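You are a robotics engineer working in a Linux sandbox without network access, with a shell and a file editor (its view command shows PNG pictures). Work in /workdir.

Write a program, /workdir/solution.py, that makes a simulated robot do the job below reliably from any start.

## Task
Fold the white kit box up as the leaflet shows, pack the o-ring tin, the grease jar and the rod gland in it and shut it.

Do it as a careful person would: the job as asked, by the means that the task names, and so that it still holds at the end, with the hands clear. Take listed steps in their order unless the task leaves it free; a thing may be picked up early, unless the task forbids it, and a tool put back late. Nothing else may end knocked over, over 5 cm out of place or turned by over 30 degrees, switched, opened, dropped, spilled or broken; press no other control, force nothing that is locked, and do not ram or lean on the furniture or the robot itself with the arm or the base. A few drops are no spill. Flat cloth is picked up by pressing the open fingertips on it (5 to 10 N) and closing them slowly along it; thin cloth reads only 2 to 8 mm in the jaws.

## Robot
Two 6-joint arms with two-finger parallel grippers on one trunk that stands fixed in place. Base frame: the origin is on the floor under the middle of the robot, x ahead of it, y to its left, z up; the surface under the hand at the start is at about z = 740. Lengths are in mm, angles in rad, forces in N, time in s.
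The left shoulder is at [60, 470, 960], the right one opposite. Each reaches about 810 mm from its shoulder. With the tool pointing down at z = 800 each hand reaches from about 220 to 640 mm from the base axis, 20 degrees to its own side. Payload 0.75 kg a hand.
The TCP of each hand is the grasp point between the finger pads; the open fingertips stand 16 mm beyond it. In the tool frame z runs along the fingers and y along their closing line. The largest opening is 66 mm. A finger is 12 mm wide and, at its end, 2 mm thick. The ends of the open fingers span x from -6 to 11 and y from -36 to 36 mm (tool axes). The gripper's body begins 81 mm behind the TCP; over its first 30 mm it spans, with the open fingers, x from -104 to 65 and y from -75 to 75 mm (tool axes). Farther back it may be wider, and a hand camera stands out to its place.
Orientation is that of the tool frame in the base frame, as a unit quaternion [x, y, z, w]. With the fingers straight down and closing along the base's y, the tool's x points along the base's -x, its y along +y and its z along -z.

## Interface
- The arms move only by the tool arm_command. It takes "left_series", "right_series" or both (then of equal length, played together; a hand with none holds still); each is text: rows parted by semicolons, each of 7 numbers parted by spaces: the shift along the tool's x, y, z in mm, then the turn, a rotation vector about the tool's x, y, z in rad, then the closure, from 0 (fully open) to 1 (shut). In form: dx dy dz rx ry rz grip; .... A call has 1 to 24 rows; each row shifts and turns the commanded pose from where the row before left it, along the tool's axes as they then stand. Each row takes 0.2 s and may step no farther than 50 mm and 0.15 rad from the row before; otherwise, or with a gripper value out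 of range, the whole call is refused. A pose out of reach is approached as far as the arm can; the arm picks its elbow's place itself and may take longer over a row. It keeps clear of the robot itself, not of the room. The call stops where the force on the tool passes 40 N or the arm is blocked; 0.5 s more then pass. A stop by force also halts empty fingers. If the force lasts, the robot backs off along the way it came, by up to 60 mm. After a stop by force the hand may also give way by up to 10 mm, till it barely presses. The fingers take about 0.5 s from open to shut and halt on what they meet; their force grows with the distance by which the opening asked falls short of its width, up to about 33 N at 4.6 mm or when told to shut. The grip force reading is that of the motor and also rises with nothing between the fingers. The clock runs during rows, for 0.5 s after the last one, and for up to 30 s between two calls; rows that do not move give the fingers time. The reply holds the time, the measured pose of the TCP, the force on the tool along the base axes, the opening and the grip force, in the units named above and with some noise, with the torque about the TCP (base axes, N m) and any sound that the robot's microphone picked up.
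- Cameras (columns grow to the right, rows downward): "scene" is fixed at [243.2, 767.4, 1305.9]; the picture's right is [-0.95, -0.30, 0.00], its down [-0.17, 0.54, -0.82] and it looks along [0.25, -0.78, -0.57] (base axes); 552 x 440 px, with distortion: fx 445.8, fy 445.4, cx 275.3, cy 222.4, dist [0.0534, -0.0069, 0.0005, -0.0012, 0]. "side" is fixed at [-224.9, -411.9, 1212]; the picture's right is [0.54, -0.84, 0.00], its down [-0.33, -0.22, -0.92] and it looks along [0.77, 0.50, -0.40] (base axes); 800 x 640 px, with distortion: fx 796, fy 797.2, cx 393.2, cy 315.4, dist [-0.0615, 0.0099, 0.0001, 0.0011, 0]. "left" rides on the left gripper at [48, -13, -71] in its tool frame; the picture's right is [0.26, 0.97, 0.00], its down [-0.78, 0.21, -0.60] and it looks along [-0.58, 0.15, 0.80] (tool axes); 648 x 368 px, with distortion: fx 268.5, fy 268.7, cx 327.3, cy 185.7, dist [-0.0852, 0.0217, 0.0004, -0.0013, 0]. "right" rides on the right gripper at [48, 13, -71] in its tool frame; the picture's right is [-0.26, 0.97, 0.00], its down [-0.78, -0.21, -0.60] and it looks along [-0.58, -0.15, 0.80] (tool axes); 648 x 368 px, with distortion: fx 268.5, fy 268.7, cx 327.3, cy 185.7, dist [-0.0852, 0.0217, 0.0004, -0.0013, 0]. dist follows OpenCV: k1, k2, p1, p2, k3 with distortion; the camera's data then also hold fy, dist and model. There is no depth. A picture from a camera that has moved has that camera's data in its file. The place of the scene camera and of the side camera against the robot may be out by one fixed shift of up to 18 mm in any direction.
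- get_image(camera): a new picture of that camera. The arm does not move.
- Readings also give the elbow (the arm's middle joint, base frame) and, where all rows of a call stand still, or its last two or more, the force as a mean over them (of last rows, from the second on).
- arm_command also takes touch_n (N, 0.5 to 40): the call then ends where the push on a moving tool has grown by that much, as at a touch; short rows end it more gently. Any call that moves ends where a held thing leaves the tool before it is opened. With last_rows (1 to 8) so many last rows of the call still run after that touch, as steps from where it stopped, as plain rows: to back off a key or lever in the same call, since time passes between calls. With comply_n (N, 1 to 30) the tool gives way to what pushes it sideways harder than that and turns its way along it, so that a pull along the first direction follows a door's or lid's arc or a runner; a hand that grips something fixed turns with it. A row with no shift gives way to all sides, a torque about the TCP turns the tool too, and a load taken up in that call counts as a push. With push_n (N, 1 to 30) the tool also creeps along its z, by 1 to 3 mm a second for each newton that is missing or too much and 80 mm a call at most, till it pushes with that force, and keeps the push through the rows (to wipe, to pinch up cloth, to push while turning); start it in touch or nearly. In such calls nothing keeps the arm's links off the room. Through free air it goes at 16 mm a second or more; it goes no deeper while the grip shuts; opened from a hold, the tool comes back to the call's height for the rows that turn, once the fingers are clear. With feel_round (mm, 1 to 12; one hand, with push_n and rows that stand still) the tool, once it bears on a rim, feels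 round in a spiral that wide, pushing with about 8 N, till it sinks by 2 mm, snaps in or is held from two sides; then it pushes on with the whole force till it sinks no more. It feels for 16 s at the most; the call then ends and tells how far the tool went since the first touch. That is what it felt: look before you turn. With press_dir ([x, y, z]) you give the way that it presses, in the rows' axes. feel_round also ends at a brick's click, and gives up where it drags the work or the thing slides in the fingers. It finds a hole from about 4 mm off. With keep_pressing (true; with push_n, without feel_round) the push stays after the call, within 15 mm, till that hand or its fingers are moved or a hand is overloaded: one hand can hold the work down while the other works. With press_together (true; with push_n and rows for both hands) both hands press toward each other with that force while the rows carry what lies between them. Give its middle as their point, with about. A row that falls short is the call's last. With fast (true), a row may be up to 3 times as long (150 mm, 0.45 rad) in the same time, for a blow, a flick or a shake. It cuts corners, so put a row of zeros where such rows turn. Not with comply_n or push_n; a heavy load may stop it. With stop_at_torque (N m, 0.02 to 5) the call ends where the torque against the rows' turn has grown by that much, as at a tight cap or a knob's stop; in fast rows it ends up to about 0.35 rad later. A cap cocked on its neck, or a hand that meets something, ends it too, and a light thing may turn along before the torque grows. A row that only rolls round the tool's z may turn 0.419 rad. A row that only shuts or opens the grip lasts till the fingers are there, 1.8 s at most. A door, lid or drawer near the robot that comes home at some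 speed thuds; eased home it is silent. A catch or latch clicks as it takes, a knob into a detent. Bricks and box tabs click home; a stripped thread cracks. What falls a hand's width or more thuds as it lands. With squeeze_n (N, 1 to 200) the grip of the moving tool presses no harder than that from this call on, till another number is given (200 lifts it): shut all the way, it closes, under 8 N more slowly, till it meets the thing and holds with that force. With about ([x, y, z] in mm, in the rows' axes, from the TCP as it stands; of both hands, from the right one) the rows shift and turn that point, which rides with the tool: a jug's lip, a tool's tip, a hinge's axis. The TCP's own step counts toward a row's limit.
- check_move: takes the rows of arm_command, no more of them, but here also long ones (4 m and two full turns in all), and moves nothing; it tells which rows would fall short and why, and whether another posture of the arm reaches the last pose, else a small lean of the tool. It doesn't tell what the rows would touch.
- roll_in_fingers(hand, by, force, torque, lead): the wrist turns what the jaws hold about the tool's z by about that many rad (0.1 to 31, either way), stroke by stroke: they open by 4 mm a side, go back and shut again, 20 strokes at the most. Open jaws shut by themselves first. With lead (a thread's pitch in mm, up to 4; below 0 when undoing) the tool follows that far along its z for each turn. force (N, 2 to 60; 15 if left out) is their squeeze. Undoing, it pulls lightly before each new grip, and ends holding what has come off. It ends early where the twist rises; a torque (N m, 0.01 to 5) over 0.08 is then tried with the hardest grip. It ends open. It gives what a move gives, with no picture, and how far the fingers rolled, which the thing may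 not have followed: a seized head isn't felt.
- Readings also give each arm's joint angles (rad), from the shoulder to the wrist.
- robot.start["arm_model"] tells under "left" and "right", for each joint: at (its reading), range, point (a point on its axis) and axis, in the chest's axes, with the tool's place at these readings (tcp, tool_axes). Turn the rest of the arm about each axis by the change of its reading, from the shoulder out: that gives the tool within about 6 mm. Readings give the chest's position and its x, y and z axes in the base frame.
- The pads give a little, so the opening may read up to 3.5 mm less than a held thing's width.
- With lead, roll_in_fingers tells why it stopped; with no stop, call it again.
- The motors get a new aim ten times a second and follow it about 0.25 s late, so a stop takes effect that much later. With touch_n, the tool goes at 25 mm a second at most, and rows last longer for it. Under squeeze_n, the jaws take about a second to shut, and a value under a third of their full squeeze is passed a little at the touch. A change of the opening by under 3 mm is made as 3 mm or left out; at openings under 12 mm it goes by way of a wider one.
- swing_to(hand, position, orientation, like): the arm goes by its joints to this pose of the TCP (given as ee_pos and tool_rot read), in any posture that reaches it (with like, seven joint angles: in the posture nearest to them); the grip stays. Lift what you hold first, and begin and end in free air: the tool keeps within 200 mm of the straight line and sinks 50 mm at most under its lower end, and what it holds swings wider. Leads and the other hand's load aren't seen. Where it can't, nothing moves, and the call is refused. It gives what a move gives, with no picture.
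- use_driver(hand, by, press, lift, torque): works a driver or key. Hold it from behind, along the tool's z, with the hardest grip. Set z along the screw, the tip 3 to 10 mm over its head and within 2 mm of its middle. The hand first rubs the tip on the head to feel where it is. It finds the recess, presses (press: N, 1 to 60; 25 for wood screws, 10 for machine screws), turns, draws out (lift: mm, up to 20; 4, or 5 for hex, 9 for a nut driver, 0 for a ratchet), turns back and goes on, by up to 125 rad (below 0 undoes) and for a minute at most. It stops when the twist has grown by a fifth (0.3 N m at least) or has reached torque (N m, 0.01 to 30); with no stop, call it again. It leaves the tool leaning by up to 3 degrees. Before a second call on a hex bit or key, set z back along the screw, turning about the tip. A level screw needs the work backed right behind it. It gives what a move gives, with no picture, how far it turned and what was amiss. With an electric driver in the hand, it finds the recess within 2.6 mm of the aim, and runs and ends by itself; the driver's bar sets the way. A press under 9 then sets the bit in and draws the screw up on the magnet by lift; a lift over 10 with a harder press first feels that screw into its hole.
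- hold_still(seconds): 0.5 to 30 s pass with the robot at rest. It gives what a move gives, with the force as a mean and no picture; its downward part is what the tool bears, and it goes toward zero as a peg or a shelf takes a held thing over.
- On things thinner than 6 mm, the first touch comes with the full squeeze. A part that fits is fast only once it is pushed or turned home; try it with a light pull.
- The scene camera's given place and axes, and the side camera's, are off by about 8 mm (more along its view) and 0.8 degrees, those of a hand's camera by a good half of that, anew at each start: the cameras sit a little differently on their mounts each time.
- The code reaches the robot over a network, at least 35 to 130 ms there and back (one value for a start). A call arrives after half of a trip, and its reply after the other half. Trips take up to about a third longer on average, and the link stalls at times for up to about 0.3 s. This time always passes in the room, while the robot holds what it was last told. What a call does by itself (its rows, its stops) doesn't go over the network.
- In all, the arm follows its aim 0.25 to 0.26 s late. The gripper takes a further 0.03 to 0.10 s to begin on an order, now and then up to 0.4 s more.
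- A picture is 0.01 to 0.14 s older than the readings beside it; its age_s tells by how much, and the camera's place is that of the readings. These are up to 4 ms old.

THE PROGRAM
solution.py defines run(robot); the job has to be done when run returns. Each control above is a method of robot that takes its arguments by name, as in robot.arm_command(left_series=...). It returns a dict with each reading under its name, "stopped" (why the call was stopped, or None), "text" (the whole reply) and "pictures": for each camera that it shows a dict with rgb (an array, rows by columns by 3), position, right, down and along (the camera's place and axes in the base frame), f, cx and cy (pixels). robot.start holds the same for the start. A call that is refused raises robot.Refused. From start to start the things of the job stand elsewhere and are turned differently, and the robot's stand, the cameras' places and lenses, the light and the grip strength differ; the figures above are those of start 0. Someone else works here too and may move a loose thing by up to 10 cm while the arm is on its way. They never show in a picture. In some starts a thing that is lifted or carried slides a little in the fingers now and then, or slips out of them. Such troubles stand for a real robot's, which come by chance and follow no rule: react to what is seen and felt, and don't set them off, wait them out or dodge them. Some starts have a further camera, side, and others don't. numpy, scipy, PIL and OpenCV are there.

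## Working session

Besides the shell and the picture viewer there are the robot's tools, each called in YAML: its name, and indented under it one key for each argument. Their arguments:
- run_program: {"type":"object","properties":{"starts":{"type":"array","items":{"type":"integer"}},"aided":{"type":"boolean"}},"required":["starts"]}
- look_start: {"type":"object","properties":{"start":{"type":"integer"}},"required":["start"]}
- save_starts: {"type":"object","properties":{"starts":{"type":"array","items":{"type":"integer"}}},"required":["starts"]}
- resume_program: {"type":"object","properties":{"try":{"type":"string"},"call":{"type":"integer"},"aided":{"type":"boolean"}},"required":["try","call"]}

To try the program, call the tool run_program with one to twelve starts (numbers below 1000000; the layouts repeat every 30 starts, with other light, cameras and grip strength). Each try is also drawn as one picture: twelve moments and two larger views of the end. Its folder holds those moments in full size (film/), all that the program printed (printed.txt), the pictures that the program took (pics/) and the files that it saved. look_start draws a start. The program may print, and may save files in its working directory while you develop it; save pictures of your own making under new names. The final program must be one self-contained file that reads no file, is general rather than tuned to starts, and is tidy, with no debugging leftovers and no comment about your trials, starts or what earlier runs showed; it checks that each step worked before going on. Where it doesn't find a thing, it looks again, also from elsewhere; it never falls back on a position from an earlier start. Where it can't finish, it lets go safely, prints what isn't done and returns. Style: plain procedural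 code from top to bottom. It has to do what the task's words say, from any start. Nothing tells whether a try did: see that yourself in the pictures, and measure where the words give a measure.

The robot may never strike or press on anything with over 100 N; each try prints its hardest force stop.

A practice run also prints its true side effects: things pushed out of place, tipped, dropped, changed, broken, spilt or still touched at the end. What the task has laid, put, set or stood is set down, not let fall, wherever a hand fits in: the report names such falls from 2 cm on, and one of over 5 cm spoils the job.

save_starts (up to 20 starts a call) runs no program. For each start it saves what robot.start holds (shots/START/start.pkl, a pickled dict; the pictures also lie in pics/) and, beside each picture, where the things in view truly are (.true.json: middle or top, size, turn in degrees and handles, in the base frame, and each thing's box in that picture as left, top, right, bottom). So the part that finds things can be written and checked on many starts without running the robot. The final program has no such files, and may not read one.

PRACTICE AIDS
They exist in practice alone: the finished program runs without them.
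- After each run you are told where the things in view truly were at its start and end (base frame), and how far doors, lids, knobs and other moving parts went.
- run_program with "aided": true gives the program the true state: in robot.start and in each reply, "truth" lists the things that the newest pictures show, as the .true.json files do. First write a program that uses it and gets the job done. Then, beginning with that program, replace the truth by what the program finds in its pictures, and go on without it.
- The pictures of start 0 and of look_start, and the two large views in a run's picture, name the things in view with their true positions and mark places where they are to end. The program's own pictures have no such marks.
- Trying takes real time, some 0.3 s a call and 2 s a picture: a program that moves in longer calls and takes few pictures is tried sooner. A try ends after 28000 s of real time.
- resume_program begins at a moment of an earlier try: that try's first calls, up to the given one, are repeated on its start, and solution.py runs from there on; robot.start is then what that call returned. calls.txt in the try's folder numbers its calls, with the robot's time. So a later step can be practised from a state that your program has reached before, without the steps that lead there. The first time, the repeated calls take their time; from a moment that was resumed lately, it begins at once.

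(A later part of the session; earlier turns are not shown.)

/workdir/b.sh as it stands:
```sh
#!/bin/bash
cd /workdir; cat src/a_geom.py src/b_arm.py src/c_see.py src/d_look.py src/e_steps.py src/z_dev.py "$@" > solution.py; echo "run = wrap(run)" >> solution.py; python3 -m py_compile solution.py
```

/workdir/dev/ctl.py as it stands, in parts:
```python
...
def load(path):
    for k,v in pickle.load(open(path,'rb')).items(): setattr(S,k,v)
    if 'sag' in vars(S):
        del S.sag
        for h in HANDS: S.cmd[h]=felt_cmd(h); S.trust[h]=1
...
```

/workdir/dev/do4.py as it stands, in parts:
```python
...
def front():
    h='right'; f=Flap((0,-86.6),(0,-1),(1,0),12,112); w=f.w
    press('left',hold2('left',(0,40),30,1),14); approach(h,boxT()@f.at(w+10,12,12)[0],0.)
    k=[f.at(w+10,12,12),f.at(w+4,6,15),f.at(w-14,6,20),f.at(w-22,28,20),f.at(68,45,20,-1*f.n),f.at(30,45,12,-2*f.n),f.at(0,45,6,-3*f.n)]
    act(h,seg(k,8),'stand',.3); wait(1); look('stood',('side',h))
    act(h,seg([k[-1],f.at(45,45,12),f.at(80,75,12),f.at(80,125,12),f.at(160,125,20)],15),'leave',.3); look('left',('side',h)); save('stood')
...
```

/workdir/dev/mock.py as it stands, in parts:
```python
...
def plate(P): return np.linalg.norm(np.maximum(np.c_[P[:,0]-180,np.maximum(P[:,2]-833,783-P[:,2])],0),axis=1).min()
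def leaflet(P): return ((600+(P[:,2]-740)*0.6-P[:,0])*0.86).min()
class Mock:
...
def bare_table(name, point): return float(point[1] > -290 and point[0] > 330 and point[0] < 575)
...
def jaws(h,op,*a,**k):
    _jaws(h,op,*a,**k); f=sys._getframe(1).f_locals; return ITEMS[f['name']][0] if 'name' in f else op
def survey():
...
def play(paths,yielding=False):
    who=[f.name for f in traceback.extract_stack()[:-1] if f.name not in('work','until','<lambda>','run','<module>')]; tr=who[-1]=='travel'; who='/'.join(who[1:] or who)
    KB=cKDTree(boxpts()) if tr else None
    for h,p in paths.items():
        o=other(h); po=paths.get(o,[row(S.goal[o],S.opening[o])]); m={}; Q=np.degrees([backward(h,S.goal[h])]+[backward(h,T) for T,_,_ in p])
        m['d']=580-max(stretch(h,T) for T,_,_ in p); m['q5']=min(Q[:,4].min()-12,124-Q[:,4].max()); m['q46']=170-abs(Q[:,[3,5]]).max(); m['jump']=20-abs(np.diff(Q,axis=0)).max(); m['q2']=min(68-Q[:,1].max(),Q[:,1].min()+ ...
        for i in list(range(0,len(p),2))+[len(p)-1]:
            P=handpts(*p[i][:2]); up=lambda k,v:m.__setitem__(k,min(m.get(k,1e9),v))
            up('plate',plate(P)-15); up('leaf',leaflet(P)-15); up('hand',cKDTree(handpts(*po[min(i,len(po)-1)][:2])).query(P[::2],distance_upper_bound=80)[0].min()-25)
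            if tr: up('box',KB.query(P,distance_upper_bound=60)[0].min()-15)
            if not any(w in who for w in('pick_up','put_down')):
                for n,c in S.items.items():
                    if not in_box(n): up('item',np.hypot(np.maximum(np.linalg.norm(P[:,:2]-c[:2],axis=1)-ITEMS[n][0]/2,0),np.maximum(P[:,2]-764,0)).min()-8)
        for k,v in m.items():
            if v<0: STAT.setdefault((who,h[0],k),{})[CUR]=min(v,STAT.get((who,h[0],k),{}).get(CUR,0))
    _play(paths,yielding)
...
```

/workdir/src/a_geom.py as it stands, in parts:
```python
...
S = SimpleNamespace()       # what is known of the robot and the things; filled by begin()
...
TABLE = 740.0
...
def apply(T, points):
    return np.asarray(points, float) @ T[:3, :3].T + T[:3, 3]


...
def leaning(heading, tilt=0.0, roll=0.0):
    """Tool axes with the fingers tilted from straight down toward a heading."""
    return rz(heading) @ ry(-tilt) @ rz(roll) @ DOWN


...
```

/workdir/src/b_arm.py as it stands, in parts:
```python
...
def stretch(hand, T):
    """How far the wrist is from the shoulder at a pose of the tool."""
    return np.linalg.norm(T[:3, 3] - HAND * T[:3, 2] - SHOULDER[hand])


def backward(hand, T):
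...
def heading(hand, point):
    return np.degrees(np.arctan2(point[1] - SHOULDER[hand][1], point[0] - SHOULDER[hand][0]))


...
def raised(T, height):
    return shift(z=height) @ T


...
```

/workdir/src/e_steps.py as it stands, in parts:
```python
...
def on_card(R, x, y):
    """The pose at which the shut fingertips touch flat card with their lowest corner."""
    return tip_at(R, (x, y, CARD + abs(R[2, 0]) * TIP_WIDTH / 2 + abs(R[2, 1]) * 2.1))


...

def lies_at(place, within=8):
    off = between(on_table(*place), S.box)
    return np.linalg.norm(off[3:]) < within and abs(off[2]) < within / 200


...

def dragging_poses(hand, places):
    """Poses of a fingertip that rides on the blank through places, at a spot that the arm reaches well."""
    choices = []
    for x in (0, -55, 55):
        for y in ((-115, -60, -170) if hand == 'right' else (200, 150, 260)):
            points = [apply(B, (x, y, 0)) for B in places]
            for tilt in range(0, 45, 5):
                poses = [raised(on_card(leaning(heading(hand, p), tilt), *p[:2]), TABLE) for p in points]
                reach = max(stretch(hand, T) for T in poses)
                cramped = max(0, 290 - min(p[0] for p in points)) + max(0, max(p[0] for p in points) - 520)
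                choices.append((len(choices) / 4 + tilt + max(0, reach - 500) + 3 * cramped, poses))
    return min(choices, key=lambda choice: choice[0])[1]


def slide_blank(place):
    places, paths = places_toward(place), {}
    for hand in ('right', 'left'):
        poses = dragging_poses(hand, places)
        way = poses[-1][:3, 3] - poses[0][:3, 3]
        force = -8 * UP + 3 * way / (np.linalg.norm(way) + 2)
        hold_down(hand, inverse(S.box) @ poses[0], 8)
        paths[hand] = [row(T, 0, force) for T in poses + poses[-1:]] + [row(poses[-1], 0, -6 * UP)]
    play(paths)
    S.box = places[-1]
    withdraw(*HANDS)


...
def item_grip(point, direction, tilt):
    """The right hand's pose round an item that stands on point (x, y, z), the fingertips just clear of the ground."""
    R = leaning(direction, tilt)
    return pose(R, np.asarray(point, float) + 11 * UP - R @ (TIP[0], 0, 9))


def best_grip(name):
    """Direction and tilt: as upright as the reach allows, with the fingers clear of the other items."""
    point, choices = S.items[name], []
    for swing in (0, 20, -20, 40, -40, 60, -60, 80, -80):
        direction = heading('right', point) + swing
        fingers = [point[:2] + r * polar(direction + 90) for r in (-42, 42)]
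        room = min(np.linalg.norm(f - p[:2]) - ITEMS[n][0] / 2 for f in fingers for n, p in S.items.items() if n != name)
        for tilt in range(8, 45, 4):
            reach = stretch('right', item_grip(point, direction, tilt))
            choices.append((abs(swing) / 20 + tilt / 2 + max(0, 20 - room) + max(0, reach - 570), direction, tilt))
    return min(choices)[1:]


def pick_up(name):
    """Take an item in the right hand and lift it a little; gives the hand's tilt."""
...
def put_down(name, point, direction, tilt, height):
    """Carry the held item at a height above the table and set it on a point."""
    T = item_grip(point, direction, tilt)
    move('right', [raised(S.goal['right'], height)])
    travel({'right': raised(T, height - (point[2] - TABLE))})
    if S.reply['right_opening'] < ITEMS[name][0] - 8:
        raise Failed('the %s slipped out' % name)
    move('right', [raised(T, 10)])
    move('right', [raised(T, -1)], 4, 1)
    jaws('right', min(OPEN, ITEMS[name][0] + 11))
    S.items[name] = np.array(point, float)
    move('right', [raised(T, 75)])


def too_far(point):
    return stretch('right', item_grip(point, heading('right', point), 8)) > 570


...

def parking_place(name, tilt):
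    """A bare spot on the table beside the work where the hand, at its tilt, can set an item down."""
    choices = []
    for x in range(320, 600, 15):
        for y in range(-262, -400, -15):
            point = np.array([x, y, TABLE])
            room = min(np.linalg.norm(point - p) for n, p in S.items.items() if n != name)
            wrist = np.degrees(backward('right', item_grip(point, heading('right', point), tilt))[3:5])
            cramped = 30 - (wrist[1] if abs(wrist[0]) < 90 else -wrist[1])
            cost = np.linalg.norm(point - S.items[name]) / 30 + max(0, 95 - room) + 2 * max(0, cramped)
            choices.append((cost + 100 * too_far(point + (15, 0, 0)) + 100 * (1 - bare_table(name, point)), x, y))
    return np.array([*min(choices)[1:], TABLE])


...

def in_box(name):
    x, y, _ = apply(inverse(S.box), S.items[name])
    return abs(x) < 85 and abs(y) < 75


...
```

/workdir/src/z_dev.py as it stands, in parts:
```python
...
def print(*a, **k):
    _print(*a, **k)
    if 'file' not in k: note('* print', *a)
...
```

```bash
cd /workdir; sed -i "s/if 'name' in f else op/if f.get('name') in ITEMS else op/; s/def __call__//" dev/mock.py; sed -i "s/^    for h,p in paths.items():/    for h,p in paths.items():/" dev/mock.py; time python3 dev/mock.py 2>&1 | cut -c1-220
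```

```text
0
   park rod gland [ 350. -176.] [ 395. -277.] [45.  8.]
The box is folded, packed and shut.
   t 812.8000000000009
1
   park rod gland [ 499. -224.] [ 500. -262.] [29.  8.]
   park grease jar [ 303. -162.] [ 335. -262.] [52.  8.]
The box is folded, packed and shut.
   t 828.200000000001
2
   park rod gland [ 525. -182.] [ 530. -262.] [32.  8.]
   park grease jar [ 431. -143.] [ 455. -277.] [41.  8.]
The box is folded, packed and shut.
   t 829.200000000001
3
   park o-ring tin [ 538. -180.] [ 545. -262.] [31.  8.]
   park grease jar [ 359. -160.] [ 410. -262.] [46.  8.]
   park rod gland [ 637. -136.] [ 485. -262.] [30. 28.]
The box is folded, packed and shut.
   t 851.8000000000013
4
   park o-ring tin [ 427. -229.] [ 425. -262.] [33.  8.]
   park grease jar [ 596. -105.] [ 500. -262.] [34. 24.]
The box is folded, packed and shut.
   t 830.2000000000011
5
   park o-ring tin [ 331. -240.] [ 410. -262.] [40.  8.]
   park grease jar [ 575. -118.] [ 485. -262.] [34. 16.]
The box is folded, packed and shut.
   t 834.8000000000011
6
   park o-ring tin [ 289. -164.] [ 485. -262.] [53.  8.]
   park rod gland [ 501. -144.] [ 560. -277.] [36.  8.]
The box is folded, packed and shut.
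   t 832.0000000000013
7
   park o-ring tin [ 496. -212.] [ 500. -262.] [31.  8.]
   park rod gland [ 587. -193.] [ 395. -262.] [28.  8.]
   park grease jar [ 422. -141.] [ 560. -277.] [42.  8.]
The box is folded, packed and shut.
   t 853.0000000000013
8
   park o-ring tin [ 472. -109.] [ 455. -262.] [41.  8.]
The box is folded, packed and shut.
   t 815.2000000000007
9
   park grease jar [ 597. -193.] [ 560. -262.] [27. 12.]
   park rod gland [ 559. -109.] [ 500. -262.] [36. 16.]
The box is folded, packed and shut.
   t 833.2000000000012
10
   park rod gland [ 518. -231.] [ 515. -262.] [28.  8.]
   park o-ring tin [ 439. -183.] [ 410. -262.] [37.  8.]
   park grease jar [ 534. -103.] [ 560. -277.] [38. 12.]
The box is folded, packed and shut.
   t 851.2000000000012
11
   park o-ring tin [ 415. -220.] [ 440. -262.] [35.  8.]
The box is folded, packed and shut.
   t 810.8000000000009
12
   park rod gland [ 549. -233.] [ 545. -262.] [26.  8.]
   park grease jar [ 302. -192.] [ 410. -262.] [49.  8.]
The box is folded, packed and shut.
   t 829.000000000001
13
   park grease jar [ 469. -228.] [ 470. -262.] [31.  8.]
The box is folded, packed and shut.
   t 811.6000000000008
14
   park o-ring tin [ 342. -240.] [ 410. -262.] [39.  8.]
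   park grease jar [ 422. -163.] [ 515. -262.] [40.  8.]
   park rod gland [ 517. -145.] [ 335. -262.] [35.  8.]
The box is folded, packed and shut.
   t 850.2000000000012
15
   park rod gland [ 437. -235.] [ 440. -262.] [32.  8.]
   park grease jar [ 341. -176.] [ 545. -262.] [46.  8.]
The box is folded, packed and shut.
   t 830.200000000001
16
   park rod gland [ 531. -216.] [ 425. -277.] [28.  8.]
   park grease jar [ 446. -186.] [ 335. -262.] [36.  8.]
The box is folded, packed and shut.
   t 830.200000000001
17
   park o-ring tin [ 383. -241.] [ 410. -262.] [35.  8.]
   park grease jar [ 565. -192.] [ 560. -262.] [29.  8.]
   park rod gland [ 383. -149.] [ 485. -277.] [45.  8.]
The box is folded, packed and shut.
   t 848.2000000000013
18
   park grease jar [ 551. -161.] [ 545. -262.] [32.  8.]
   park rod gland [391. -51.] [ 410. -262.] [52.  8.]
making room for the blank: a pose is out of reach; trying again
making room for the blank: a pose is out of reach; trying again
making room for the blank: a pose is out of reach; trying again
making room for the blank: a pose is out of reach; trying again
making room for the blank: a pose is out of reach; trying again
Not done: making room for the blank, and the steps after it.
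   t 168.19999999999993
19
   park o-ring tin [ 542. -227.] [ 545. -262.] [27.  8.]
The box is folded, packed and shut.
   t 814.4000000000009
20
   park o-ring tin [ 363. -160.] [ 410. -262.] [46.  8.]
   park rod gland [ 556. -138.] [ 560. -262.] [34.  8.]
   park grease jar [430. -70.] [ 485. -277.] [47.  8.]
sliding the blank into reach: a pose is out of reach; trying again
sliding the blank into reach: a pose is out of reach; trying again
sliding the blank into reach: a pose is out of reach; trying again
sliding the blank into reach: a pose is out of reach; trying again
Not done: sliding the blank into reach, and the steps after it.
   t 200.99999999999991
21
   park o-ring tin [ 531. -234.] [ 530. -262.] [27.  8.]
   park grease jar [ 319. -153.] [ 440. -262.] [51.  8.]
The box is folded, packed and shut.
   t 831.000000000001
22
   park o-ring tin [ 263. -196.] [ 410. -262.] [53.  8.]
   park grease jar [ 451. -121.] [ 515. -262.] [42.  8.]
   park rod gland [ 594. -119.] [ 560. -277.] [33. 20.]
The box is folded, packed and shut.
   t 851.6000000000012
23
   park grease jar [ 343. -188.] [ 410. -262.] [45.  8.]
   park rod gland [ 427. -140.] [ 560. -262.] [42.  8.]
The box is folded, packed and shut.
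   t 831.2000000000012
24
   park rod gland [ 543. -188.] [ 545. -262.] [30.  8.]
   park o-ring tin [ 352. -178.] [ 410. -262.] [45.  8.]
making room for the blank: a pose is out of reach; trying again
making room for the blank: a pose is out of reach; trying again
making room for the blank: a pose is out of reach; trying again
making room for the blank: a pose is out of reach; trying again
making room for the blank: a pose is out of reach; trying again
Not done: making room for the blank, and the steps after it.
   t 150.2
25
   park rod gland [ 527. -206.] [ 530. -262.] [29.  8.]
   park o-ring tin [ 354. -175.] [ 410. -262.] [45.  8.]
   park grease jar [ 446. -170.] [ 470. -277.] [38.  8.]
The box is folded, packed and shut.
   t 847.8000000000012
26
   park o-ring tin [ 306. -241.] [ 485. -277.] [43.  8.]
   park rod gland [ 406. -210.] [ 380. -262.] [37.  8.]
   park grease jar [ 536. -163.] [ 560. -262.] [33.  8.]
The box is folded, packed and shut.
   t 849.4000000000013
27
   park grease jar [ 343. -143.] [ 410. -262.] [49.  8.]
   park o-ring tin [516. -78.] [ 515. -262.] [41. 12.]
   park rod gland [418. -72.] [ 335. -262.] [48.  8.]
sliding the blank into reach: a pose is out of reach; trying again
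sliding the blank into reach: a pose is out of reach; trying again
sliding the blank into reach: a pose is out of reach; trying again
sliding the blank into reach: a pose is out of reach; trying again
Not done: sliding the blank into reach, and the steps after it.
   t 186.59999999999988
28
   park o-ring tin [ 583. -236.] [ 560. -262.] [24.  8.]
   park rod gland [ 436. -209.] [ 440. -262.] [35.  8.]
   park grease jar [ 330. -132.] [ 335. -262.] [51.  8.]
The box is folded, packed and shut.
   t 849.2000000000012
29
   park o-ring tin [ 395. -137.] [ 410. -262.] [45.  8.]
   park grease jar [ 577. -116.] [ 500. -262.] [34. 16.]
The box is folded, packed and shut.
   t 832.0000000000011
raise_side/hold_down/come_down/move r q5 (26, 0)
raise_side/hold_down r q5 (26, -1)
raise_side/lift_edge r q5 (26, -1)
raise_side/fold_over r q5 (26, -1)
raise_side/withdraw/move r q5 (26, -1)
turn_ear/take_from_above/move l plate (26, -2)
turn_ear r d (26, -10)
turn_ear/take_from_above/move r plate (26, -2)
fold_front_wall/stand_front_wall r hand (26, -1)
fold_front_wall/break_wall_top r jump (26, -18)
fold_front_wall/break_wall_top r hand (26, -7)
fold_front_wall/break_wall_top l hand (26, -7)
fold_front_wall/roll_inner_wall r hand (26, -2)
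pack_and_check/pack/pick_up/move r leaf {0: -17, 4: -1, 19: -43}
pack_and_check/pack/put_down/move r leaf {0: -10, 19: -35}
park_next/park/park/pick_up/travel r leaf {3: -17, 24: -1}
park_next/park/park/pick_up/move r leaf (10, -63)
park_next/park/park/put_down/move r leaf {3: -43, 4: -7, 7: -10, 9: -9, 22: -6, 24: -25, 28: -8}
park_next/park/park/put_down/travel r q5 {3: 0, 18: -7, 24: -10}
park_next/park/park/put_down/travel r leaf {3: -25, 24: -27}
park_next/park/park/put_down/move r q5 {3: -6, 18: -12}
slide_blank r q5 {6: -10, 20: -11, 27: -11}
slide_blank/withdraw/move r q5 {6: -10}
slide_blank/hold_down/come_down/move r plate {8: -2}
slide_blank/hold_down r plate {8: -4}
slide_blank r plate {8: -4}
travel l d {11: -1, 13: -1}
park_next/park/park/put_down/move r q46 {18: -10}
park_next/park/park/put_down/move r jump {18: -160}
let_go/move r q5 {18: -11, 20: 0}
let_go/withdraw/move r q5 {18: -7, 20: 0}
slide_blank r q46 {20: -10, 27: -10}
slide_blank r jump {20: -340, 27: -340}
park_next/park/park/pick_up/move r plate {22: -12}
park_next/park/park/put_down/travel r q46 {24: -10}
let_go/move r leaf {24: -20}
real	1m8.308s
user	1m8.302s
sys	0m0.157s
```

```bash
cd /workdir; python3 - <<'E'
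import json,glob
for s in range(30):
    TR={t['name']:t for f in glob.glob(f'/workdir/shots/{s}/pics/*.true.json') for t in json.load(open(f))['things']}
    if s==0: print(list(TR)); print([t for n,t in TR.items() if 'kit box' not in n])
    t=[t for n,t in TR.items() if 'leaf' in n]
    print(s,[(x['centre'],x['size'],x['yaw'],x.get('tilt')) for x in t],TR['white kit box']['centre'][:2],TR['white kit box']['yaw'],[TR[n]['centre'][:2] for n in('o-ring tin','grease jar','rod gland')])
E
```

```text
['white kit box', 'o-ring tin', 'white kit box inside', 'grease jar', 'rod gland', 'white kit box left side', 'white kit box left back ear', 'white kit box inner wall', 'white kit box back wall', 'white kit box left front ear', 'white kit box wall top', 'white kit box left lid wing', 'white kit box front wall', 'white kit box lid', 'white kit box right side', 'white kit box right back ear']
[{'name': 'o-ring tin', 'centre': [486.0, -245.0, 751.0], 'size': [53.0, 53.0, 23.0], 'yaw': 2.0, 'tilt': 0, 'foot_top_z': [740.0, 763.0], 'box': [57, 82, 108, 125]}, {'name': 'grease jar', 'centre': [586.0, -260.0, 752.0], 'size': [41.0, 41.0, 24.0], 'yaw': -37.0, 'tilt': 0, 'foot_top_z': [740.0, 764.0]}, {'name': 'rod gland', 'centre': [350.0, -176.0, 751.0], 'size': [45.0, 45.0, 22.0], 'yaw': -132.0, 'tilt': 0, 'foot_top_z': [740.0, 762.0], 'box': [85, -4, 136, 27]}]
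0 [] [455.0, 49.0] 8.0 [[486.0, -245.0], [586.0, -260.0], [350.0, -176.0]]
1 [] [406.0, 84.0] -5.0 [[422.0, -319.0], [303.0, -162.0], [499.0, -224.0]]
2 [] [327.0, 68.0] -17.0 [[379.0, -245.0], [431.0, -143.0], [525.0, -182.0]]
3 [] [405.0, 93.0] 8.0 [[538.0, -180.0], [359.0, -160.0], [637.0, -136.0]]
4 [] [440.0, 98.0] -15.0 [[427.0, -229.0], [596.0, -105.0], [567.0, -279.0]]
5 [] [413.0, 46.0] -23.0 [[331.0, -240.0], [575.0, -118.0], [534.0, -320.0]]
6 [] [455.0, 185.0] 11.0 [[289.0, -164.0], [384.0, -243.0], [501.0, -144.0]]
7 [] [401.0, 111.0] -1.0 [[496.0, -212.0], [422.0, -141.0], [587.0, -193.0]]
8 [] [415.0, 178.0] -48.0 [[472.0, -109.0], [559.0, -280.0], [349.0, -245.0]]
9 [] [426.0, 88.0] 15.0 [[428.0, -270.0], [597.0, -193.0], [559.0, -109.0]]
10 [] [455.0, 169.0] -21.0 [[439.0, -183.0], [534.0, -103.0], [518.0, -231.0]]
11 [] [411.0, 10.0] 0.0 [[415.0, -220.0], [394.0, -332.0], [535.0, -248.0]]
12 [] [435.0, 21.0] -9.0 [[310.0, -276.0], [302.0, -192.0], [549.0, -233.0]]
13 [] [418.0, 53.0] -11.0 [[311.0, -264.0], [469.0, -228.0], [547.0, -319.0]]
14 [] [394.0, 176.0] 2.0 [[342.0, -240.0], [422.0, -163.0], [517.0, -145.0]]
15 [] [351.0, 105.0] 29.0 [[443.0, -368.0], [341.0, -176.0], [437.0, -235.0]]
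16 [] [473.0, 92.0] -23.0 [[523.0, -301.0], [446.0, -186.0], [531.0, -216.0]]
17 [] [440.0, 103.0] -9.0 [[383.0, -241.0], [565.0, -192.0], [383.0, -149.0]]
18 [([592.0, 477.0, 873.0], [420.0, 193.0, 265.0], -42.0, 0)] [295.0, 168.0] 42.0 [[534.0, 3.0], [551.0, -161.0], [391.0, -51.0]]
19 [] [392.0, 64.0] 39.0 [[542.0, -227.0], [391.0, -253.0], [615.0, -332.0]]
20 [] [432.0, 236.0] 22.0 [[363.0, -160.0], [430.0, -70.0], [556.0, -138.0]]
21 [] [454.0, 95.0] -18.0 [[531.0, -234.0], [319.0, -153.0], [395.0, -343.0]]
22 [] [351.0, 107.0] -10.0 [[263.0, -196.0], [451.0, -121.0], [594.0, -119.0]]
23 [] [355.0, 124.0] 0.0 [[513.0, -308.0], [343.0, -188.0], [427.0, -140.0]]
24 [] [445.0, 60.0] -14.0 [[352.0, -178.0], [617.0, -69.0], [543.0, -188.0]]
25 [] [457.0, 94.0] -10.0 [[354.0, -175.0], [446.0, -170.0], [527.0, -206.0]]
26 [] [388.0, 42.0] -6.0 [[306.0, -241.0], [536.0, -163.0], [406.0, -210.0]]
27 [] [435.0, 185.0] 23.0 [[516.0, -78.0], [343.0, -143.0], [418.0, -72.0]]
28 [] [376.0, 179.0] -16.0 [[583.0, -236.0], [330.0, -132.0], [436.0, -209.0]]
29 [] [446.0, 116.0] 23.0 [[395.0, -137.0], [577.0, -116.0], [554.0, -314.0]]
```

View /workdir/v/lay1.png

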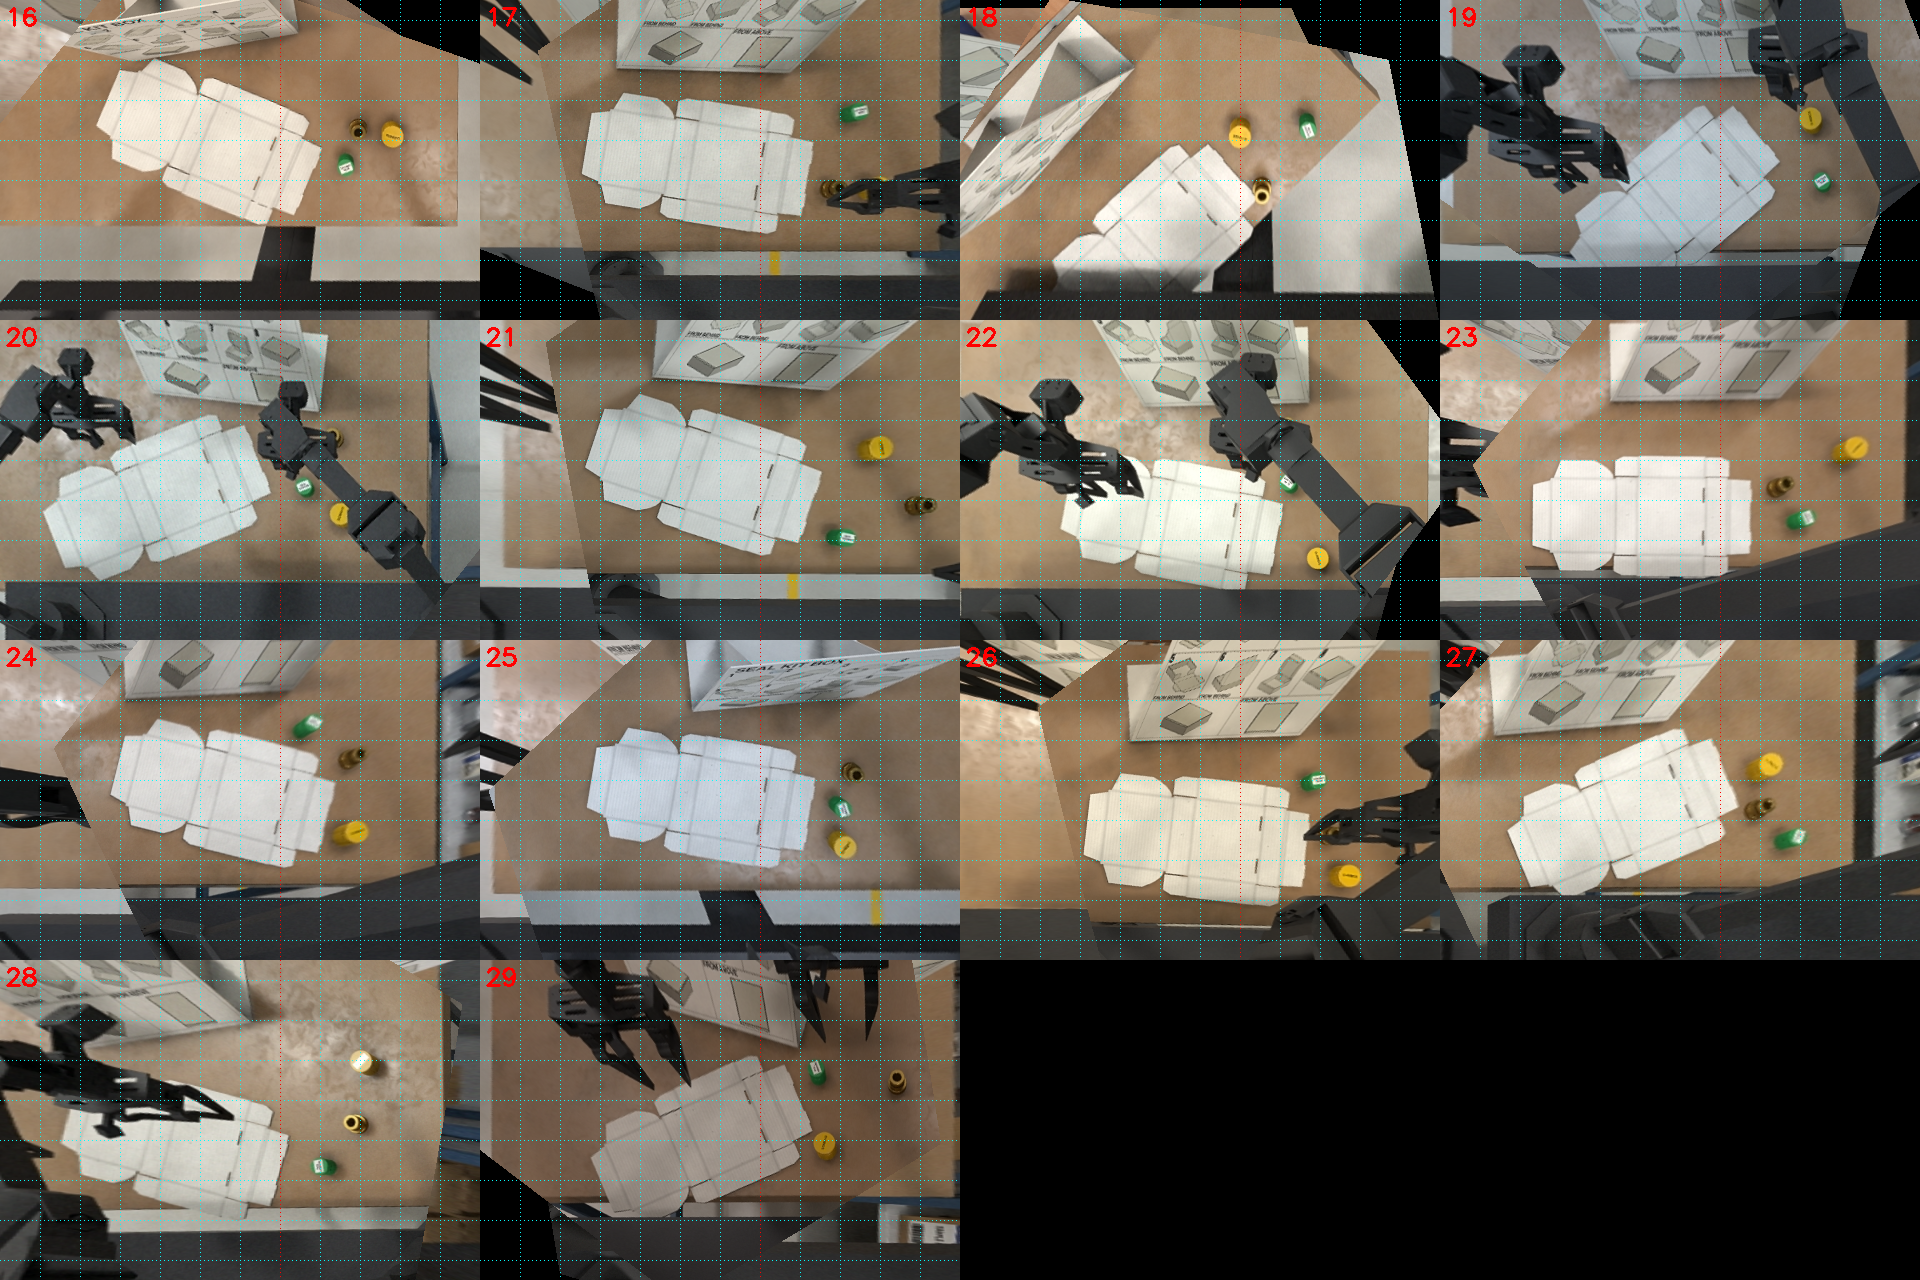

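```bash
cd /workdir; python3 - <<'E'
import re
s=open('src/e_steps.py').read()
a=s.index('def dragging_poses'); b=s.index('def slide_blank')
s=s[:a]+'''def dragging_poses(hand, places):
    """Poses of a fingertip that rides on the blank through places, at a spot that the arm reaches well."""
    def riding(point, tilt):
        return raised(on_card(leaning(heading(hand, point), tilt), *point[:2]), TABLE)

    def least_tilt(point):
        return next((tilt for tilt in range(40) if stretch(hand, riding(point, tilt)) < 510), 40)

    choices = []
    for x in (0, -55, 55):
        for y in ((-115, -60, -170) if hand == 'right' else (200, 150, 260)):
            points = np.array([apply(B, (x, y, 0)) for B in places])
            tilts = np.linspace(least_tilt(points[0]), least_tilt(points[-1]), len(points))
            poses = [riding(point, tilt) for point, tilt in zip(points, tilts)]
            far = max(0, max(stretch(hand, T) for T in poses) - 520)
            cramped = max(0, 300 - points[:, 0].min()) + max(0, points[:, 0].max() - 520)
            choices.append((3 * len(choices) + tilts.max() + far + 3 * cramped, poses))
    return min(choices, key=lambda choice: choice[0])[1]


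'''+s[b:]
a=s.index('def parking_place'); b=s.index('def in_box')
s=s[:a]+'''def parking_place(name):
    """A bare spot on the table beside the work, clear of the other items."""
    choices = []
    for x in range(320, 600, 15):
        for y in range(-262, -400, -15):
            point = np.array([x, y, TABLE])
            room = min(np.linalg.norm(point - p) for n, p in S.items.items() if n != name)
            cost = np.linalg.norm(point - S.items[name]) / 30 + max(0, 95 - room)
            choices.append((cost + 100 * too_far(point + (15, 0, 0)) + 100 * (1 - bare_table(name, point)), x, y))
    return np.array([*min(choices)[1:], TABLE])


def park(name):
    point = parking_place(name)
    tilt = pick_up(name)
    directions = heading('right', point) + np.arange(0, 90, 10)
    wrists = np.degrees([backward('right', item_grip(point, direction, tilt))[3:5] for direction in directions])
    put_down(name, point, directions[np.argmax((abs(wrists[:, 0]) < 95) & (wrists[:, 1] > 24))], tilt, 36)


'''+s[b:]
open('src/e_steps.py','w').write(s)
E
sed -i 's/(600+(P\[:,2\]-740)\*0.6-P\[:,0\])\*0.86/(630+(P[:,2]-740)*0.36-P[:,0])*0.94/' dev/mock.py; python3 dev/mock.py 3 4 6 8 18 20 22 24 27 29 2>&1 | grep -v '^The\|   t ' | cut -c1-200; ./b.sh src/y_truth.py
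```

```text
3
   park o-ring tin [ 538. -180.] [ 545. -262.] [31.  8.]
   park grease jar [ 359. -160.] [ 365. -262.] [46.  8.]
   park rod gland [ 637. -136.] [ 455. -277.] [30. 28.]
4
   park o-ring tin [ 427. -229.] [ 425. -262.] [33.  8.]
   park grease jar [ 596. -105.] [ 335. -277.] [34. 24.]
6
   park o-ring tin [ 289. -164.] [ 485. -262.] [53.  8.]
   park rod gland [ 501. -144.] [ 560. -277.] [36.  8.]
8
   park o-ring tin [ 472. -109.] [ 455. -262.] [41.  8.]
18
   park grease jar [ 551. -161.] [ 545. -262.] [32.  8.]
   park rod gland [391. -51.] [ 395. -262.] [52.  8.]
   park o-ring tin [534.   3.] [ 470. -277.] [45. 32.]
20
   park o-ring tin [ 363. -160.] [ 365. -262.] [46.  8.]
   park rod gland [ 556. -138.] [ 560. -262.] [34.  8.]
   park grease jar [430. -70.] [ 455. -277.] [47.  8.]
22
   park o-ring tin [ 263. -196.] [ 335. -262.] [53.  8.]
   park grease jar [ 451. -121.] [ 455. -262.] [42.  8.]
   park rod gland [ 594. -119.] [ 560. -262.] [33. 20.]
24
   park rod gland [ 543. -188.] [ 545. -262.] [30.  8.]
   park o-ring tin [ 352. -178.] [ 350. -262.] [45.  8.]
   park grease jar [617. -69.] [ 455. -277.] [36. 36.]
27
   park grease jar [ 343. -143.] [ 350. -262.] [49.  8.]
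   park o-ring tin [516. -78.] [ 515. -262.] [41. 12.]
   park rod gland [418. -72.] [ 425. -277.] [48.  8.]
29
   park o-ring tin [ 395. -137.] [ 395. -262.] [45.  8.]
   park grease jar [ 577. -116.] [ 485. -262.] [34. 16.]
park_next/park/park/pick_up/travel r leaf {3: -10}
park_next/park/park/pick_up/move r leaf {3: -41, 4: -4, 22: -2, 24: -24}
park_next/park/park/put_down/move r leaf {3: -21, 24: -2}
park_next/park/park/put_down/travel r leaf {3: -4}
raise_side/hold_down/come_down/move r q5 (10, 0)
raise_side/hold_down r q5 (10, -1)
raise_side/lift_edge r q5 (10, -1)
raise_side/fold_over r q5 (10, -1)
raise_side/withdraw/move r q5 (10, -1)
turn_ear/take_from_above/move l plate (10, -2)
turn_ear r d (10, -10)
turn_ear/take_from_above/move r plate (10, -2)
fold_front_wall/stand_front_wall r hand (10, -1)
fold_front_wall/break_wall_top r jump (10, -18)
fold_front_wall/break_wall_top r hand (10, -7)
fold_front_wall/break_wall_top l hand (10, -7)
fold_front_wall/roll_inner_wall r hand (10, -2)
pack_and_check/pack/pick_up/move r leaf {4: -2}
slide_blank/hold_down/come_down/move l plate {18: -13}
slide_blank/hold_down l plate {18: -15}
slide_blank l plate {18: -15}
park_next/park/park/pick_up/move r plate {22: -12}
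```

```bash
cd /workdir; python3 - <<'E'
s=open('src/e_steps.py').read()
s=s.replace('''def lies_at(''','''def cramped(T):
    """By how much the hand's body at a low pose comes too near the robot's own front."""
    corners = [(x, s * y, z) for x, y, z in ((65, 22, -66), (65, 22, -92), (32, 75, -81), (-32, 75, -81)) for s in (1, -1)]
    return max(0, 205 - apply(T, corners)[:, 0].min())


def lies_at(''')
s=s.replace('''            cramped = max(0, 300 - points[:, 0].min()) + max(0, points[:, 0].max() - 520)
            choices.append((3 * len(choices) + tilts.max() + far + 3 * cramped, poses))''','''            tight = max(cramped(T) for T in poses) + max(0, points[:, 0].max() - 520)
            choices.append((3 * len(choices) + tilts.max() + far + 3 * tight, poses))''')
s=s.replace('''            reach = stretch('right', item_grip(point, direction, tilt))
            choices.append((abs(swing) / 20 + tilt / 2 + max(0, 20 - room) + max(0, reach - 570), direction, tilt))''','''            T = item_grip(point, direction, tilt)
            strain = max(0, 20 - room) + max(0, stretch('right', T) - 570) + cramped(T)
            choices.append((abs(swing) / 20 + tilt / 2 + strain, direction, tilt))''')
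open('src/e_steps.py','w').write(s)
E
python3 dev/mock.py 22 8 2>&1 | grep -v '^The\|   t ' | cut -c1-200 | grep -v "raise_side\|turn_ear\|front_wall"; ./b.sh src/y_truth.py
```

```text
22
   park o-ring tin [ 263. -196.] [ 335. -262.] [133.  20.]
   park grease jar [ 451. -121.] [ 455. -262.] [42.  8.]
   park rod gland [ 594. -119.] [ 560. -262.] [33. 20.]
8
   park o-ring tin [ 472. -109.] [ 455. -262.] [41.  8.]
park_next/park/park/pick_up/move r leaf {22: -2}
```

run_program:
  starts: [0,3,6]
  aided: true

```text
start 0: the program ran to its end; ended at 420 s after 258 calls; force stops 1, the hardest at 40 N; side effects: none; picture: runs/049_start0/film.png
truly, at the start (base frame, mm): white kit box middle [455.0, 49.0, 741.0], turned 8.0 degrees; o-ring tin middle [486.0, -245.0, 751.0], turned 2.0 degrees; white kit box inside top [455.0, 51.0, 743.0], turned 8.0 degrees; grease jar middle [586.0, -260.0, 752.0], turned -37.0 degrees; rod gland middle [350.0, -176.0, 751.0], turned -132.0 degrees; white kit box left side middle [333.0, 32.0, 741.0], turned to 0.0 degrees (shut 90.0, open 0.0); white kit box left back ear middle [318.0, 143.0, 741.0], turned to 0.0 degrees (shut 90.0, open 0.0); white kit box inner wall middle [479.0, -122.0, 741.0], turned to -0.0 degrees (shut 90.0, open 0.0); white kit box back wall middle [439.0, 161.0, 741.0], turned to -0.0 degrees (shut 90.0, open 0.0); white kit box left front ear middle [349.0, -80.0, 741.0], turned to -0.0 degrees (shut 90.0, open 0.0); white kit box wall top middle [475.0, -93.0, 741.0], turned to -0.0 degrees (shut 90.0, open 0.0); white kit box left lid wing middle [312.0, 256.0, 741.0], turned to 0.0 degrees (shut 90.0, open 0.0); white kit box front wall middle [470.0, -63.0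, 741.0], turned to -0.0 degrees (shut 90.0, open 0.0); white kit box lid middle [424.0, 268.0, 741.0], turned to 0.0 degrees (shut 90.0, open 0.0); white kit box right side middle [577.0, 66.0, 741.0], turned to 0.0 degrees (shut 90.0, open 0.0); white kit box right back ear middle [561.0, 177.0, 741.0], turned to 0.0 degrees (shut 90.0, open 0.0)
truly, at the end (base frame, mm): white kit box middle [340.0, 23.0, 742.0], turned 2.0 degrees; o-ring tin middle [486.0, -245.0, 751.0], turned 2.0 degrees; white kit box inside top [340.0, 24.0, 743.0], turned 2.0 degrees; grease jar middle [586.0, -260.0, 752.0], turned -37.0 degrees; rod gland middle [350.0, -260.0, 751.0], turned -132.0 degrees; white kit box left front ear middle [236.0, -92.0, 767.0], turned to -21.1 degrees (shut 90.0, open 0.0); white kit box inner wall middle [347.0, -150.0, 742.0], turned to 0.3 degrees (shut 90.0, open 0.0); white kit box wall top middle [346.0, -121.0, 742.0], turned to -0.2 degrees (shut 90.0, open 0.0); white kit box front wall middle [344.0, -91.0, 742.0], turned to -0.1 degrees (shut 90.0, open 0.0); white kit box lid flap middle [328.0, 347.0, 742.0], turned to 0.3 degrees (shut 90.0, open 0.0); white kit box lid middle [332.0, 244.0, 741.0], turned to 0.0 degrees (shut 90.0, open 0.0); white kit box right front ear middle [457.0, -79.0, 769.0], turned to -39.6 degrees (shut 90.0, open 0.0); white kit box left lid wing middle [219.0, 243.0, 742.0], turned to 0.2 degrees (shut 90.0, open 0.0); white kit box right lid wing middle [444.0, 251.0, 742.0], turned to 0.2 degrees (shut 90.0, open 0.0); white kit box left side middle [242.0, 19.0, 768.0], turned to 86.0 degrees (shut 90.0, open 0.0); white kit box left back ear middle [227.0, 129.0, 767.0], turned to -21.0 degrees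 (shut 90.0, open 0.0)
truly, parts that move: white kit box left side turns from 90 (shut) to 0 (open) degrees: 0 at the start, 0 to 151.9 on the way, 86 at the end; white kit box left back ear turns from 90 (shut) to 0 (open) degrees: 0 at the start, -46.9 to 0 on the way, -21 at the end; white kit box inner wall turns from 90 (shut) to 0 (open) degrees: -0 at the start, -0 to 0.3 on the way, 0.3 at the end; white kit box back wall turns from 90 (shut) to 0 (open) degrees: -0 at the start, -0 to 0.1 on the way, 0 at the end; white kit box left front ear turns from 90 (shut) to 0 (open) degrees: -0 at the start, -47 to -0 on the way, -21.1 at the end; white kit box wall top turns from 90 (shut) to 0 (open) degrees: -0 at the start, -0.2 to 0.5 on the way, -0.2 at the end; white kit box left lid wing turns from 90 (shut) to 0 (open) degrees: 0 at the start, 0 to 0.3 on the way, 0.2 at the end; white kit box front wall turns from 90 (shut) to 0 (open) degrees: -0 at the start, -0.1 to 0.2 on the way, -0.1 at the end
turning in the left back ear: a pose is out of reach; trying again
turning in the left back ear: a pose is out of reach; trying again
turning in the left back ear: a pose is out of reach; trying again
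turning in the left back ear: a pose is out of reach; trying again
Not done: turning in the left back ear, and the steps after it.

start 3: the program ran to its end; ended at 727 s after 393 calls; force stops 0; side effects: none; picture: runs/049_start3/film.png
truly, at the start (base frame, mm): white kit box middle [405.0, 93.0, 741.0], turned 8.0 degrees; o-ring tin middle [538.0, -180.0, 751.0], turned -177.0 degrees; white kit box inside top [405.0, 94.0, 743.0], turned 8.0 degrees; grease jar middle [359.0, -160.0, 752.0], turned 95.0 degrees; rod gland middle [637.0, -136.0, 751.0], turned 161.0 degrees; white kit box inner wall middle [431.0, -78.0, 741.0], turned to -0.0 degrees (shut 90.0, open 0.0); white kit box left side middle [284.0, 74.0, 741.0], turned to 0.0 degrees (shut 90.0, open 0.0); white kit box wall top middle [426.0, -49.0, 741.0], turned to -0.0 degrees (shut 90.0, open 0.0); white kit box left front ear middle [300.0, -37.0, 741.0], turned to -0.0 degrees (shut 90.0, open 0.0); white kit box front wall middle [422.0, -19.0, 741.0], turned to -0.0 degrees (shut 90.0, open 0.0); white kit box left back ear middle [267.0, 186.0, 741.0], turned to 0.0 degrees (shut 90.0, open 0.0); white kit box back wall middle [389.0, 205.0, 741.0], turned to -0.0 degrees (shut 90.0, open 0.0); white kit box right front ear middle [544.0, -1.0, 741.0], turned to -0.0 degrees (shut 90.0, open 0.0); white kit box left lid wing middle [261.0, 298.0, 741.0], turned to 0.0 degrees (shut 90.0, open 0.0); white kit box right side middle [527.0, 111.0, 741.0], turned to 0.0 degrees (shut 90.0, open 0.0); white kit box lid middle [373.0, 311.0, 741.0], turned to 0.0 degrees (shut 90.0, open 0.0)
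truly, at the end (base frame, mm): white kit box middle [339.0, 17.0, 742.0], turned 2.0 degrees; o-ring tin middle [548.0, -263.0, 751.0], turned 175.0 degrees; white kit box inside top [338.0, 18.0, 743.0], turned 2.0 degrees; grease jar middle [370.0, -264.0, 752.0], turned 82.0 degrees; rod gland middle [458.0, -281.0, 751.0], turned -162.0 degrees; white kit box left front ear middle [238.0, -99.0, 768.0], turned to -10.9 degrees (shut 90.0, open 0.0); white kit box inner wall middle [345.0, -156.0, 742.0], turned to 0.2 degrees (shut 90.0, open 0.0); white kit box wall top middle [343.0, -126.0, 742.0], turned to 0.1 degrees (shut 90.0, open 0.0); white kit box front wall middle [342.0, -97.0, 742.0], turned to -0.4 degrees (shut 90.0, open 0.0); white kit box lid flap middle [327.0, 341.0, 742.0], turned to 0.3 degrees (shut 90.0, open 0.0); white kit box right front ear middle [455.0, -85.0, 769.0], turned to -39.0 degrees (shut 90.0, open 0.0); white kit box lid middle [331.0, 238.0, 741.0], turned to 0.0 degrees (shut 90.0, open 0.0); white kit box left side middle [239.0, 13.0, 768.0], turned to 84.0 degrees (shut 90.0, open 0.0); white kit box right lid wing middle [443.0, 245.0, 742.0], turned to 0.3 degrees (shut 90.0, open 0.0); white kit box left lid wing middle [218.0, 237.0, 742.0], turned to 0.3 degrees (shut 90.0, open 0.0); white kit box left back ear middle [230.0, 125.0, 767.0], turned to -10.9 degrees (shut 90.0, open 0.0)
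truly, parts that move: white kit box inner wall turns from 90 (shut) to 0 (open) degrees: -0 at the start, -0 to 0.7 on the way, 0.2 at the end; white kit box left side turns from 90 (shut) to 0 (open) degrees: 0 at the start, 0 to 146.9 on the way, 84 at the end; white kit box wall top turns from 90 (shut) to 0 (open) degrees: -0 at the start, -0.2 to 0.4 on the way, 0.1 at the end; white kit box left front ear turns from 90 (shut) to 0 (open) degrees: -0 at the start, -27.9 to -0 on the way, -10.9 at the end; white kit box front wall turns from 90 (shut) to 0 (open) degrees: -0 at the start, -1.1 to 0.3 on the way, -0.4 at the end; white kit box left back ear turns from 90 (shut) to 0 (open) degrees: 0 at the start, -27.9 to 0.1 on the way, -10.9 at the end; white kit box back wall turns from 90 (shut) to 0 (open) degrees: -0 at the start, -0.1 to 0.1 on the way, 0.1 at the end; white kit box right front ear turns from 90 (shut) to 0 (open) degrees: -0 at the start, -72.6 to -0 on the way, -39 at the end
turning in the left back ear: a pose is out of reach; trying again
turning in the left back ear: a pose is out of reach; trying again
turning in the left back ear: a pose is out of reach; trying again
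turning in the left back ear: a pose is out of reach; trying again
Not done: turning in the left back ear, and the steps after it.

start 6: the program ran to its end; ended at 429 s after 269 calls; force stops 0; side effects: none; picture: runs/049_start6/film.png
truly, at the start (base frame, mm): white kit box middle [455.0, 185.0, 741.0], turned 11.0 degrees; o-ring tin middle [289.0, -164.0, 751.0], turned -85.0 degrees; white kit box inside top [455.0, 186.0, 743.0], turned 11.0 degrees; grease jar middle [384.0, -243.0, 752.0], turned 120.0 degrees; rod gland middle [501.0, -144.0, 751.0], turned 26.0 degrees; white kit box left side middle [334.0, 162.0, 741.0], turned to 0.0 degrees (shut 90.0, open 0.0); white kit box left front ear middle [355.0, 52.0, 741.0], turned to -0.0 degrees (shut 90.0, open 0.0); white kit box left back ear middle [314.0, 273.0, 741.0], turned to 0.0 degrees (shut 90.0, open 0.0); white kit box inner wall middle [487.0, 15.0, 741.0], turned to -0.0 degrees (shut 90.0, open 0.0); white kit box front wall middle [476.0, 73.0, 741.0], turned to -0.0 degrees (shut 90.0, open 0.0); white kit box wall top middle [482.0, 44.0, 741.0], turned to -0.0 degrees (shut 90.0, open 0.0); white kit box back wall middle [434.0, 296.0, 741.0], turned to -0.0 degrees (shut 90.0, open 0.0); white kit box left lid wing middle [303.0, 385.0, 741.0], turned to 0.0 degrees (shut 90.0, open 0.0); white kit box right side middle [576.0, 207.0, 741.0], turned to 0.0 degrees (shut 90.0, open 0.0); white kit box right front ear middle [597.0, 97.0, 741.0], turned to -0.0 degrees (shut 90.0, open 0.0); white kit box lid middle [415.0, 402.0, 741.0], turned to 0.0 degrees (shut 90.0, open 0.0)
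truly, at the end (base frame, mm): white kit box middle [335.0, 19.0, 742.0], turned 1.0 degrees; o-ring tin middle [485.0, -262.0, 751.0], turned -112.0 degrees; white kit box inside top [335.0, 21.0, 743.0], turned 1.0 degrees; grease jar middle [384.0, -243.0, 752.0], turned 120.0 degrees; rod gland middle [560.0, -278.0, 751.0], turned 11.0 degrees; white kit box left front ear middle [231.0, -94.0, 767.0], turned to -16.2 degrees (shut 90.0, open 0.0); white kit box inner wall middle [339.0, -153.0, 742.0], turned to 0.3 degrees (shut 90.0, open 0.0); white kit box wall top middle [339.0, -124.0, 742.0], turned to -0.3 degrees (shut 90.0, open 0.0); white kit box front wall middle [338.0, -94.0, 742.0], turned to 0.0 degrees (shut 90.0, open 0.0); white kit box lid flap middle [328.0, 344.0, 742.0], turned to 0.4 degrees (shut 90.0, open 0.0); white kit box right front ear middle [451.0, -84.0, 769.0], turned to -39.6 degrees (shut 90.0, open 0.0); white kit box lid middle [330.0, 241.0, 741.0], turned to 0.0 degrees (shut 90.0, open 0.0); white kit box left side middle [237.0, 17.0, 768.0], turned to 85.2 degrees (shut 90.0, open 0.0); white kit box left lid wing middle [218.0, 241.0, 742.0], turned to 0.7 degrees (shut 90.0, open 0.0); white kit box right lid wing middle [443.0, 247.0, 742.0], turned to 0.3 degrees (shut 90.0, open 0.0); white kit box left back ear middle [226.0, 128.0, 767.0], turned to -16.2 degrees (shut 90.0, open 0.0)
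truly, parts that move: white kit box left side turns from 90 (shut) to 0 (open) degrees: 0 at the start, 0 to 149.6 on the way, 85.2 at the end; white kit box left front ear turns from 90 (shut) to 0 (open) degrees: -0 at the start, -38.8 to -0 on the way, -16.2 at the end; white kit box left back ear turns from 90 (shut) to 0 (open) degrees: 0 at the start, -38.7 to 0.2 on the way, -16.2 at the end; white kit box inner wall turns from 90 (shut) to 0 (open) degrees: -0 at the start, -0 to 0.4 on the way, 0.3 at the end; white kit box front wall turns from 90 (shut) to 0 (open) degrees: -0 at the start, -0.1 to 0.2 on the way, 0 at the end; white kit box wall top turns from 90 (shut) to 0 (open) degrees: -0 at the start, -0.3 to 0.3 on the way, -0.3 at the end; white kit box back wall turns from 90 (shut) to 0 (open) degrees: -0 at the start, -0.1 to 0.1 on the way, 0 at the end; white kit box left lid wing turns from 90 (shut) to 0 (open) degrees: 0 at the start, 0 to 0.8 on the way, 0.7 at the end
turning in the left back ear: a pose is out of reach; trying again
turning in the left back ear: a pose is out of reach; trying again
turning in the left back ear: a pose is out of reach; trying again
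turning in the left back ear: a pose is out of reach; trying again
Not done: turning in the left back ear, and the steps after it.
```

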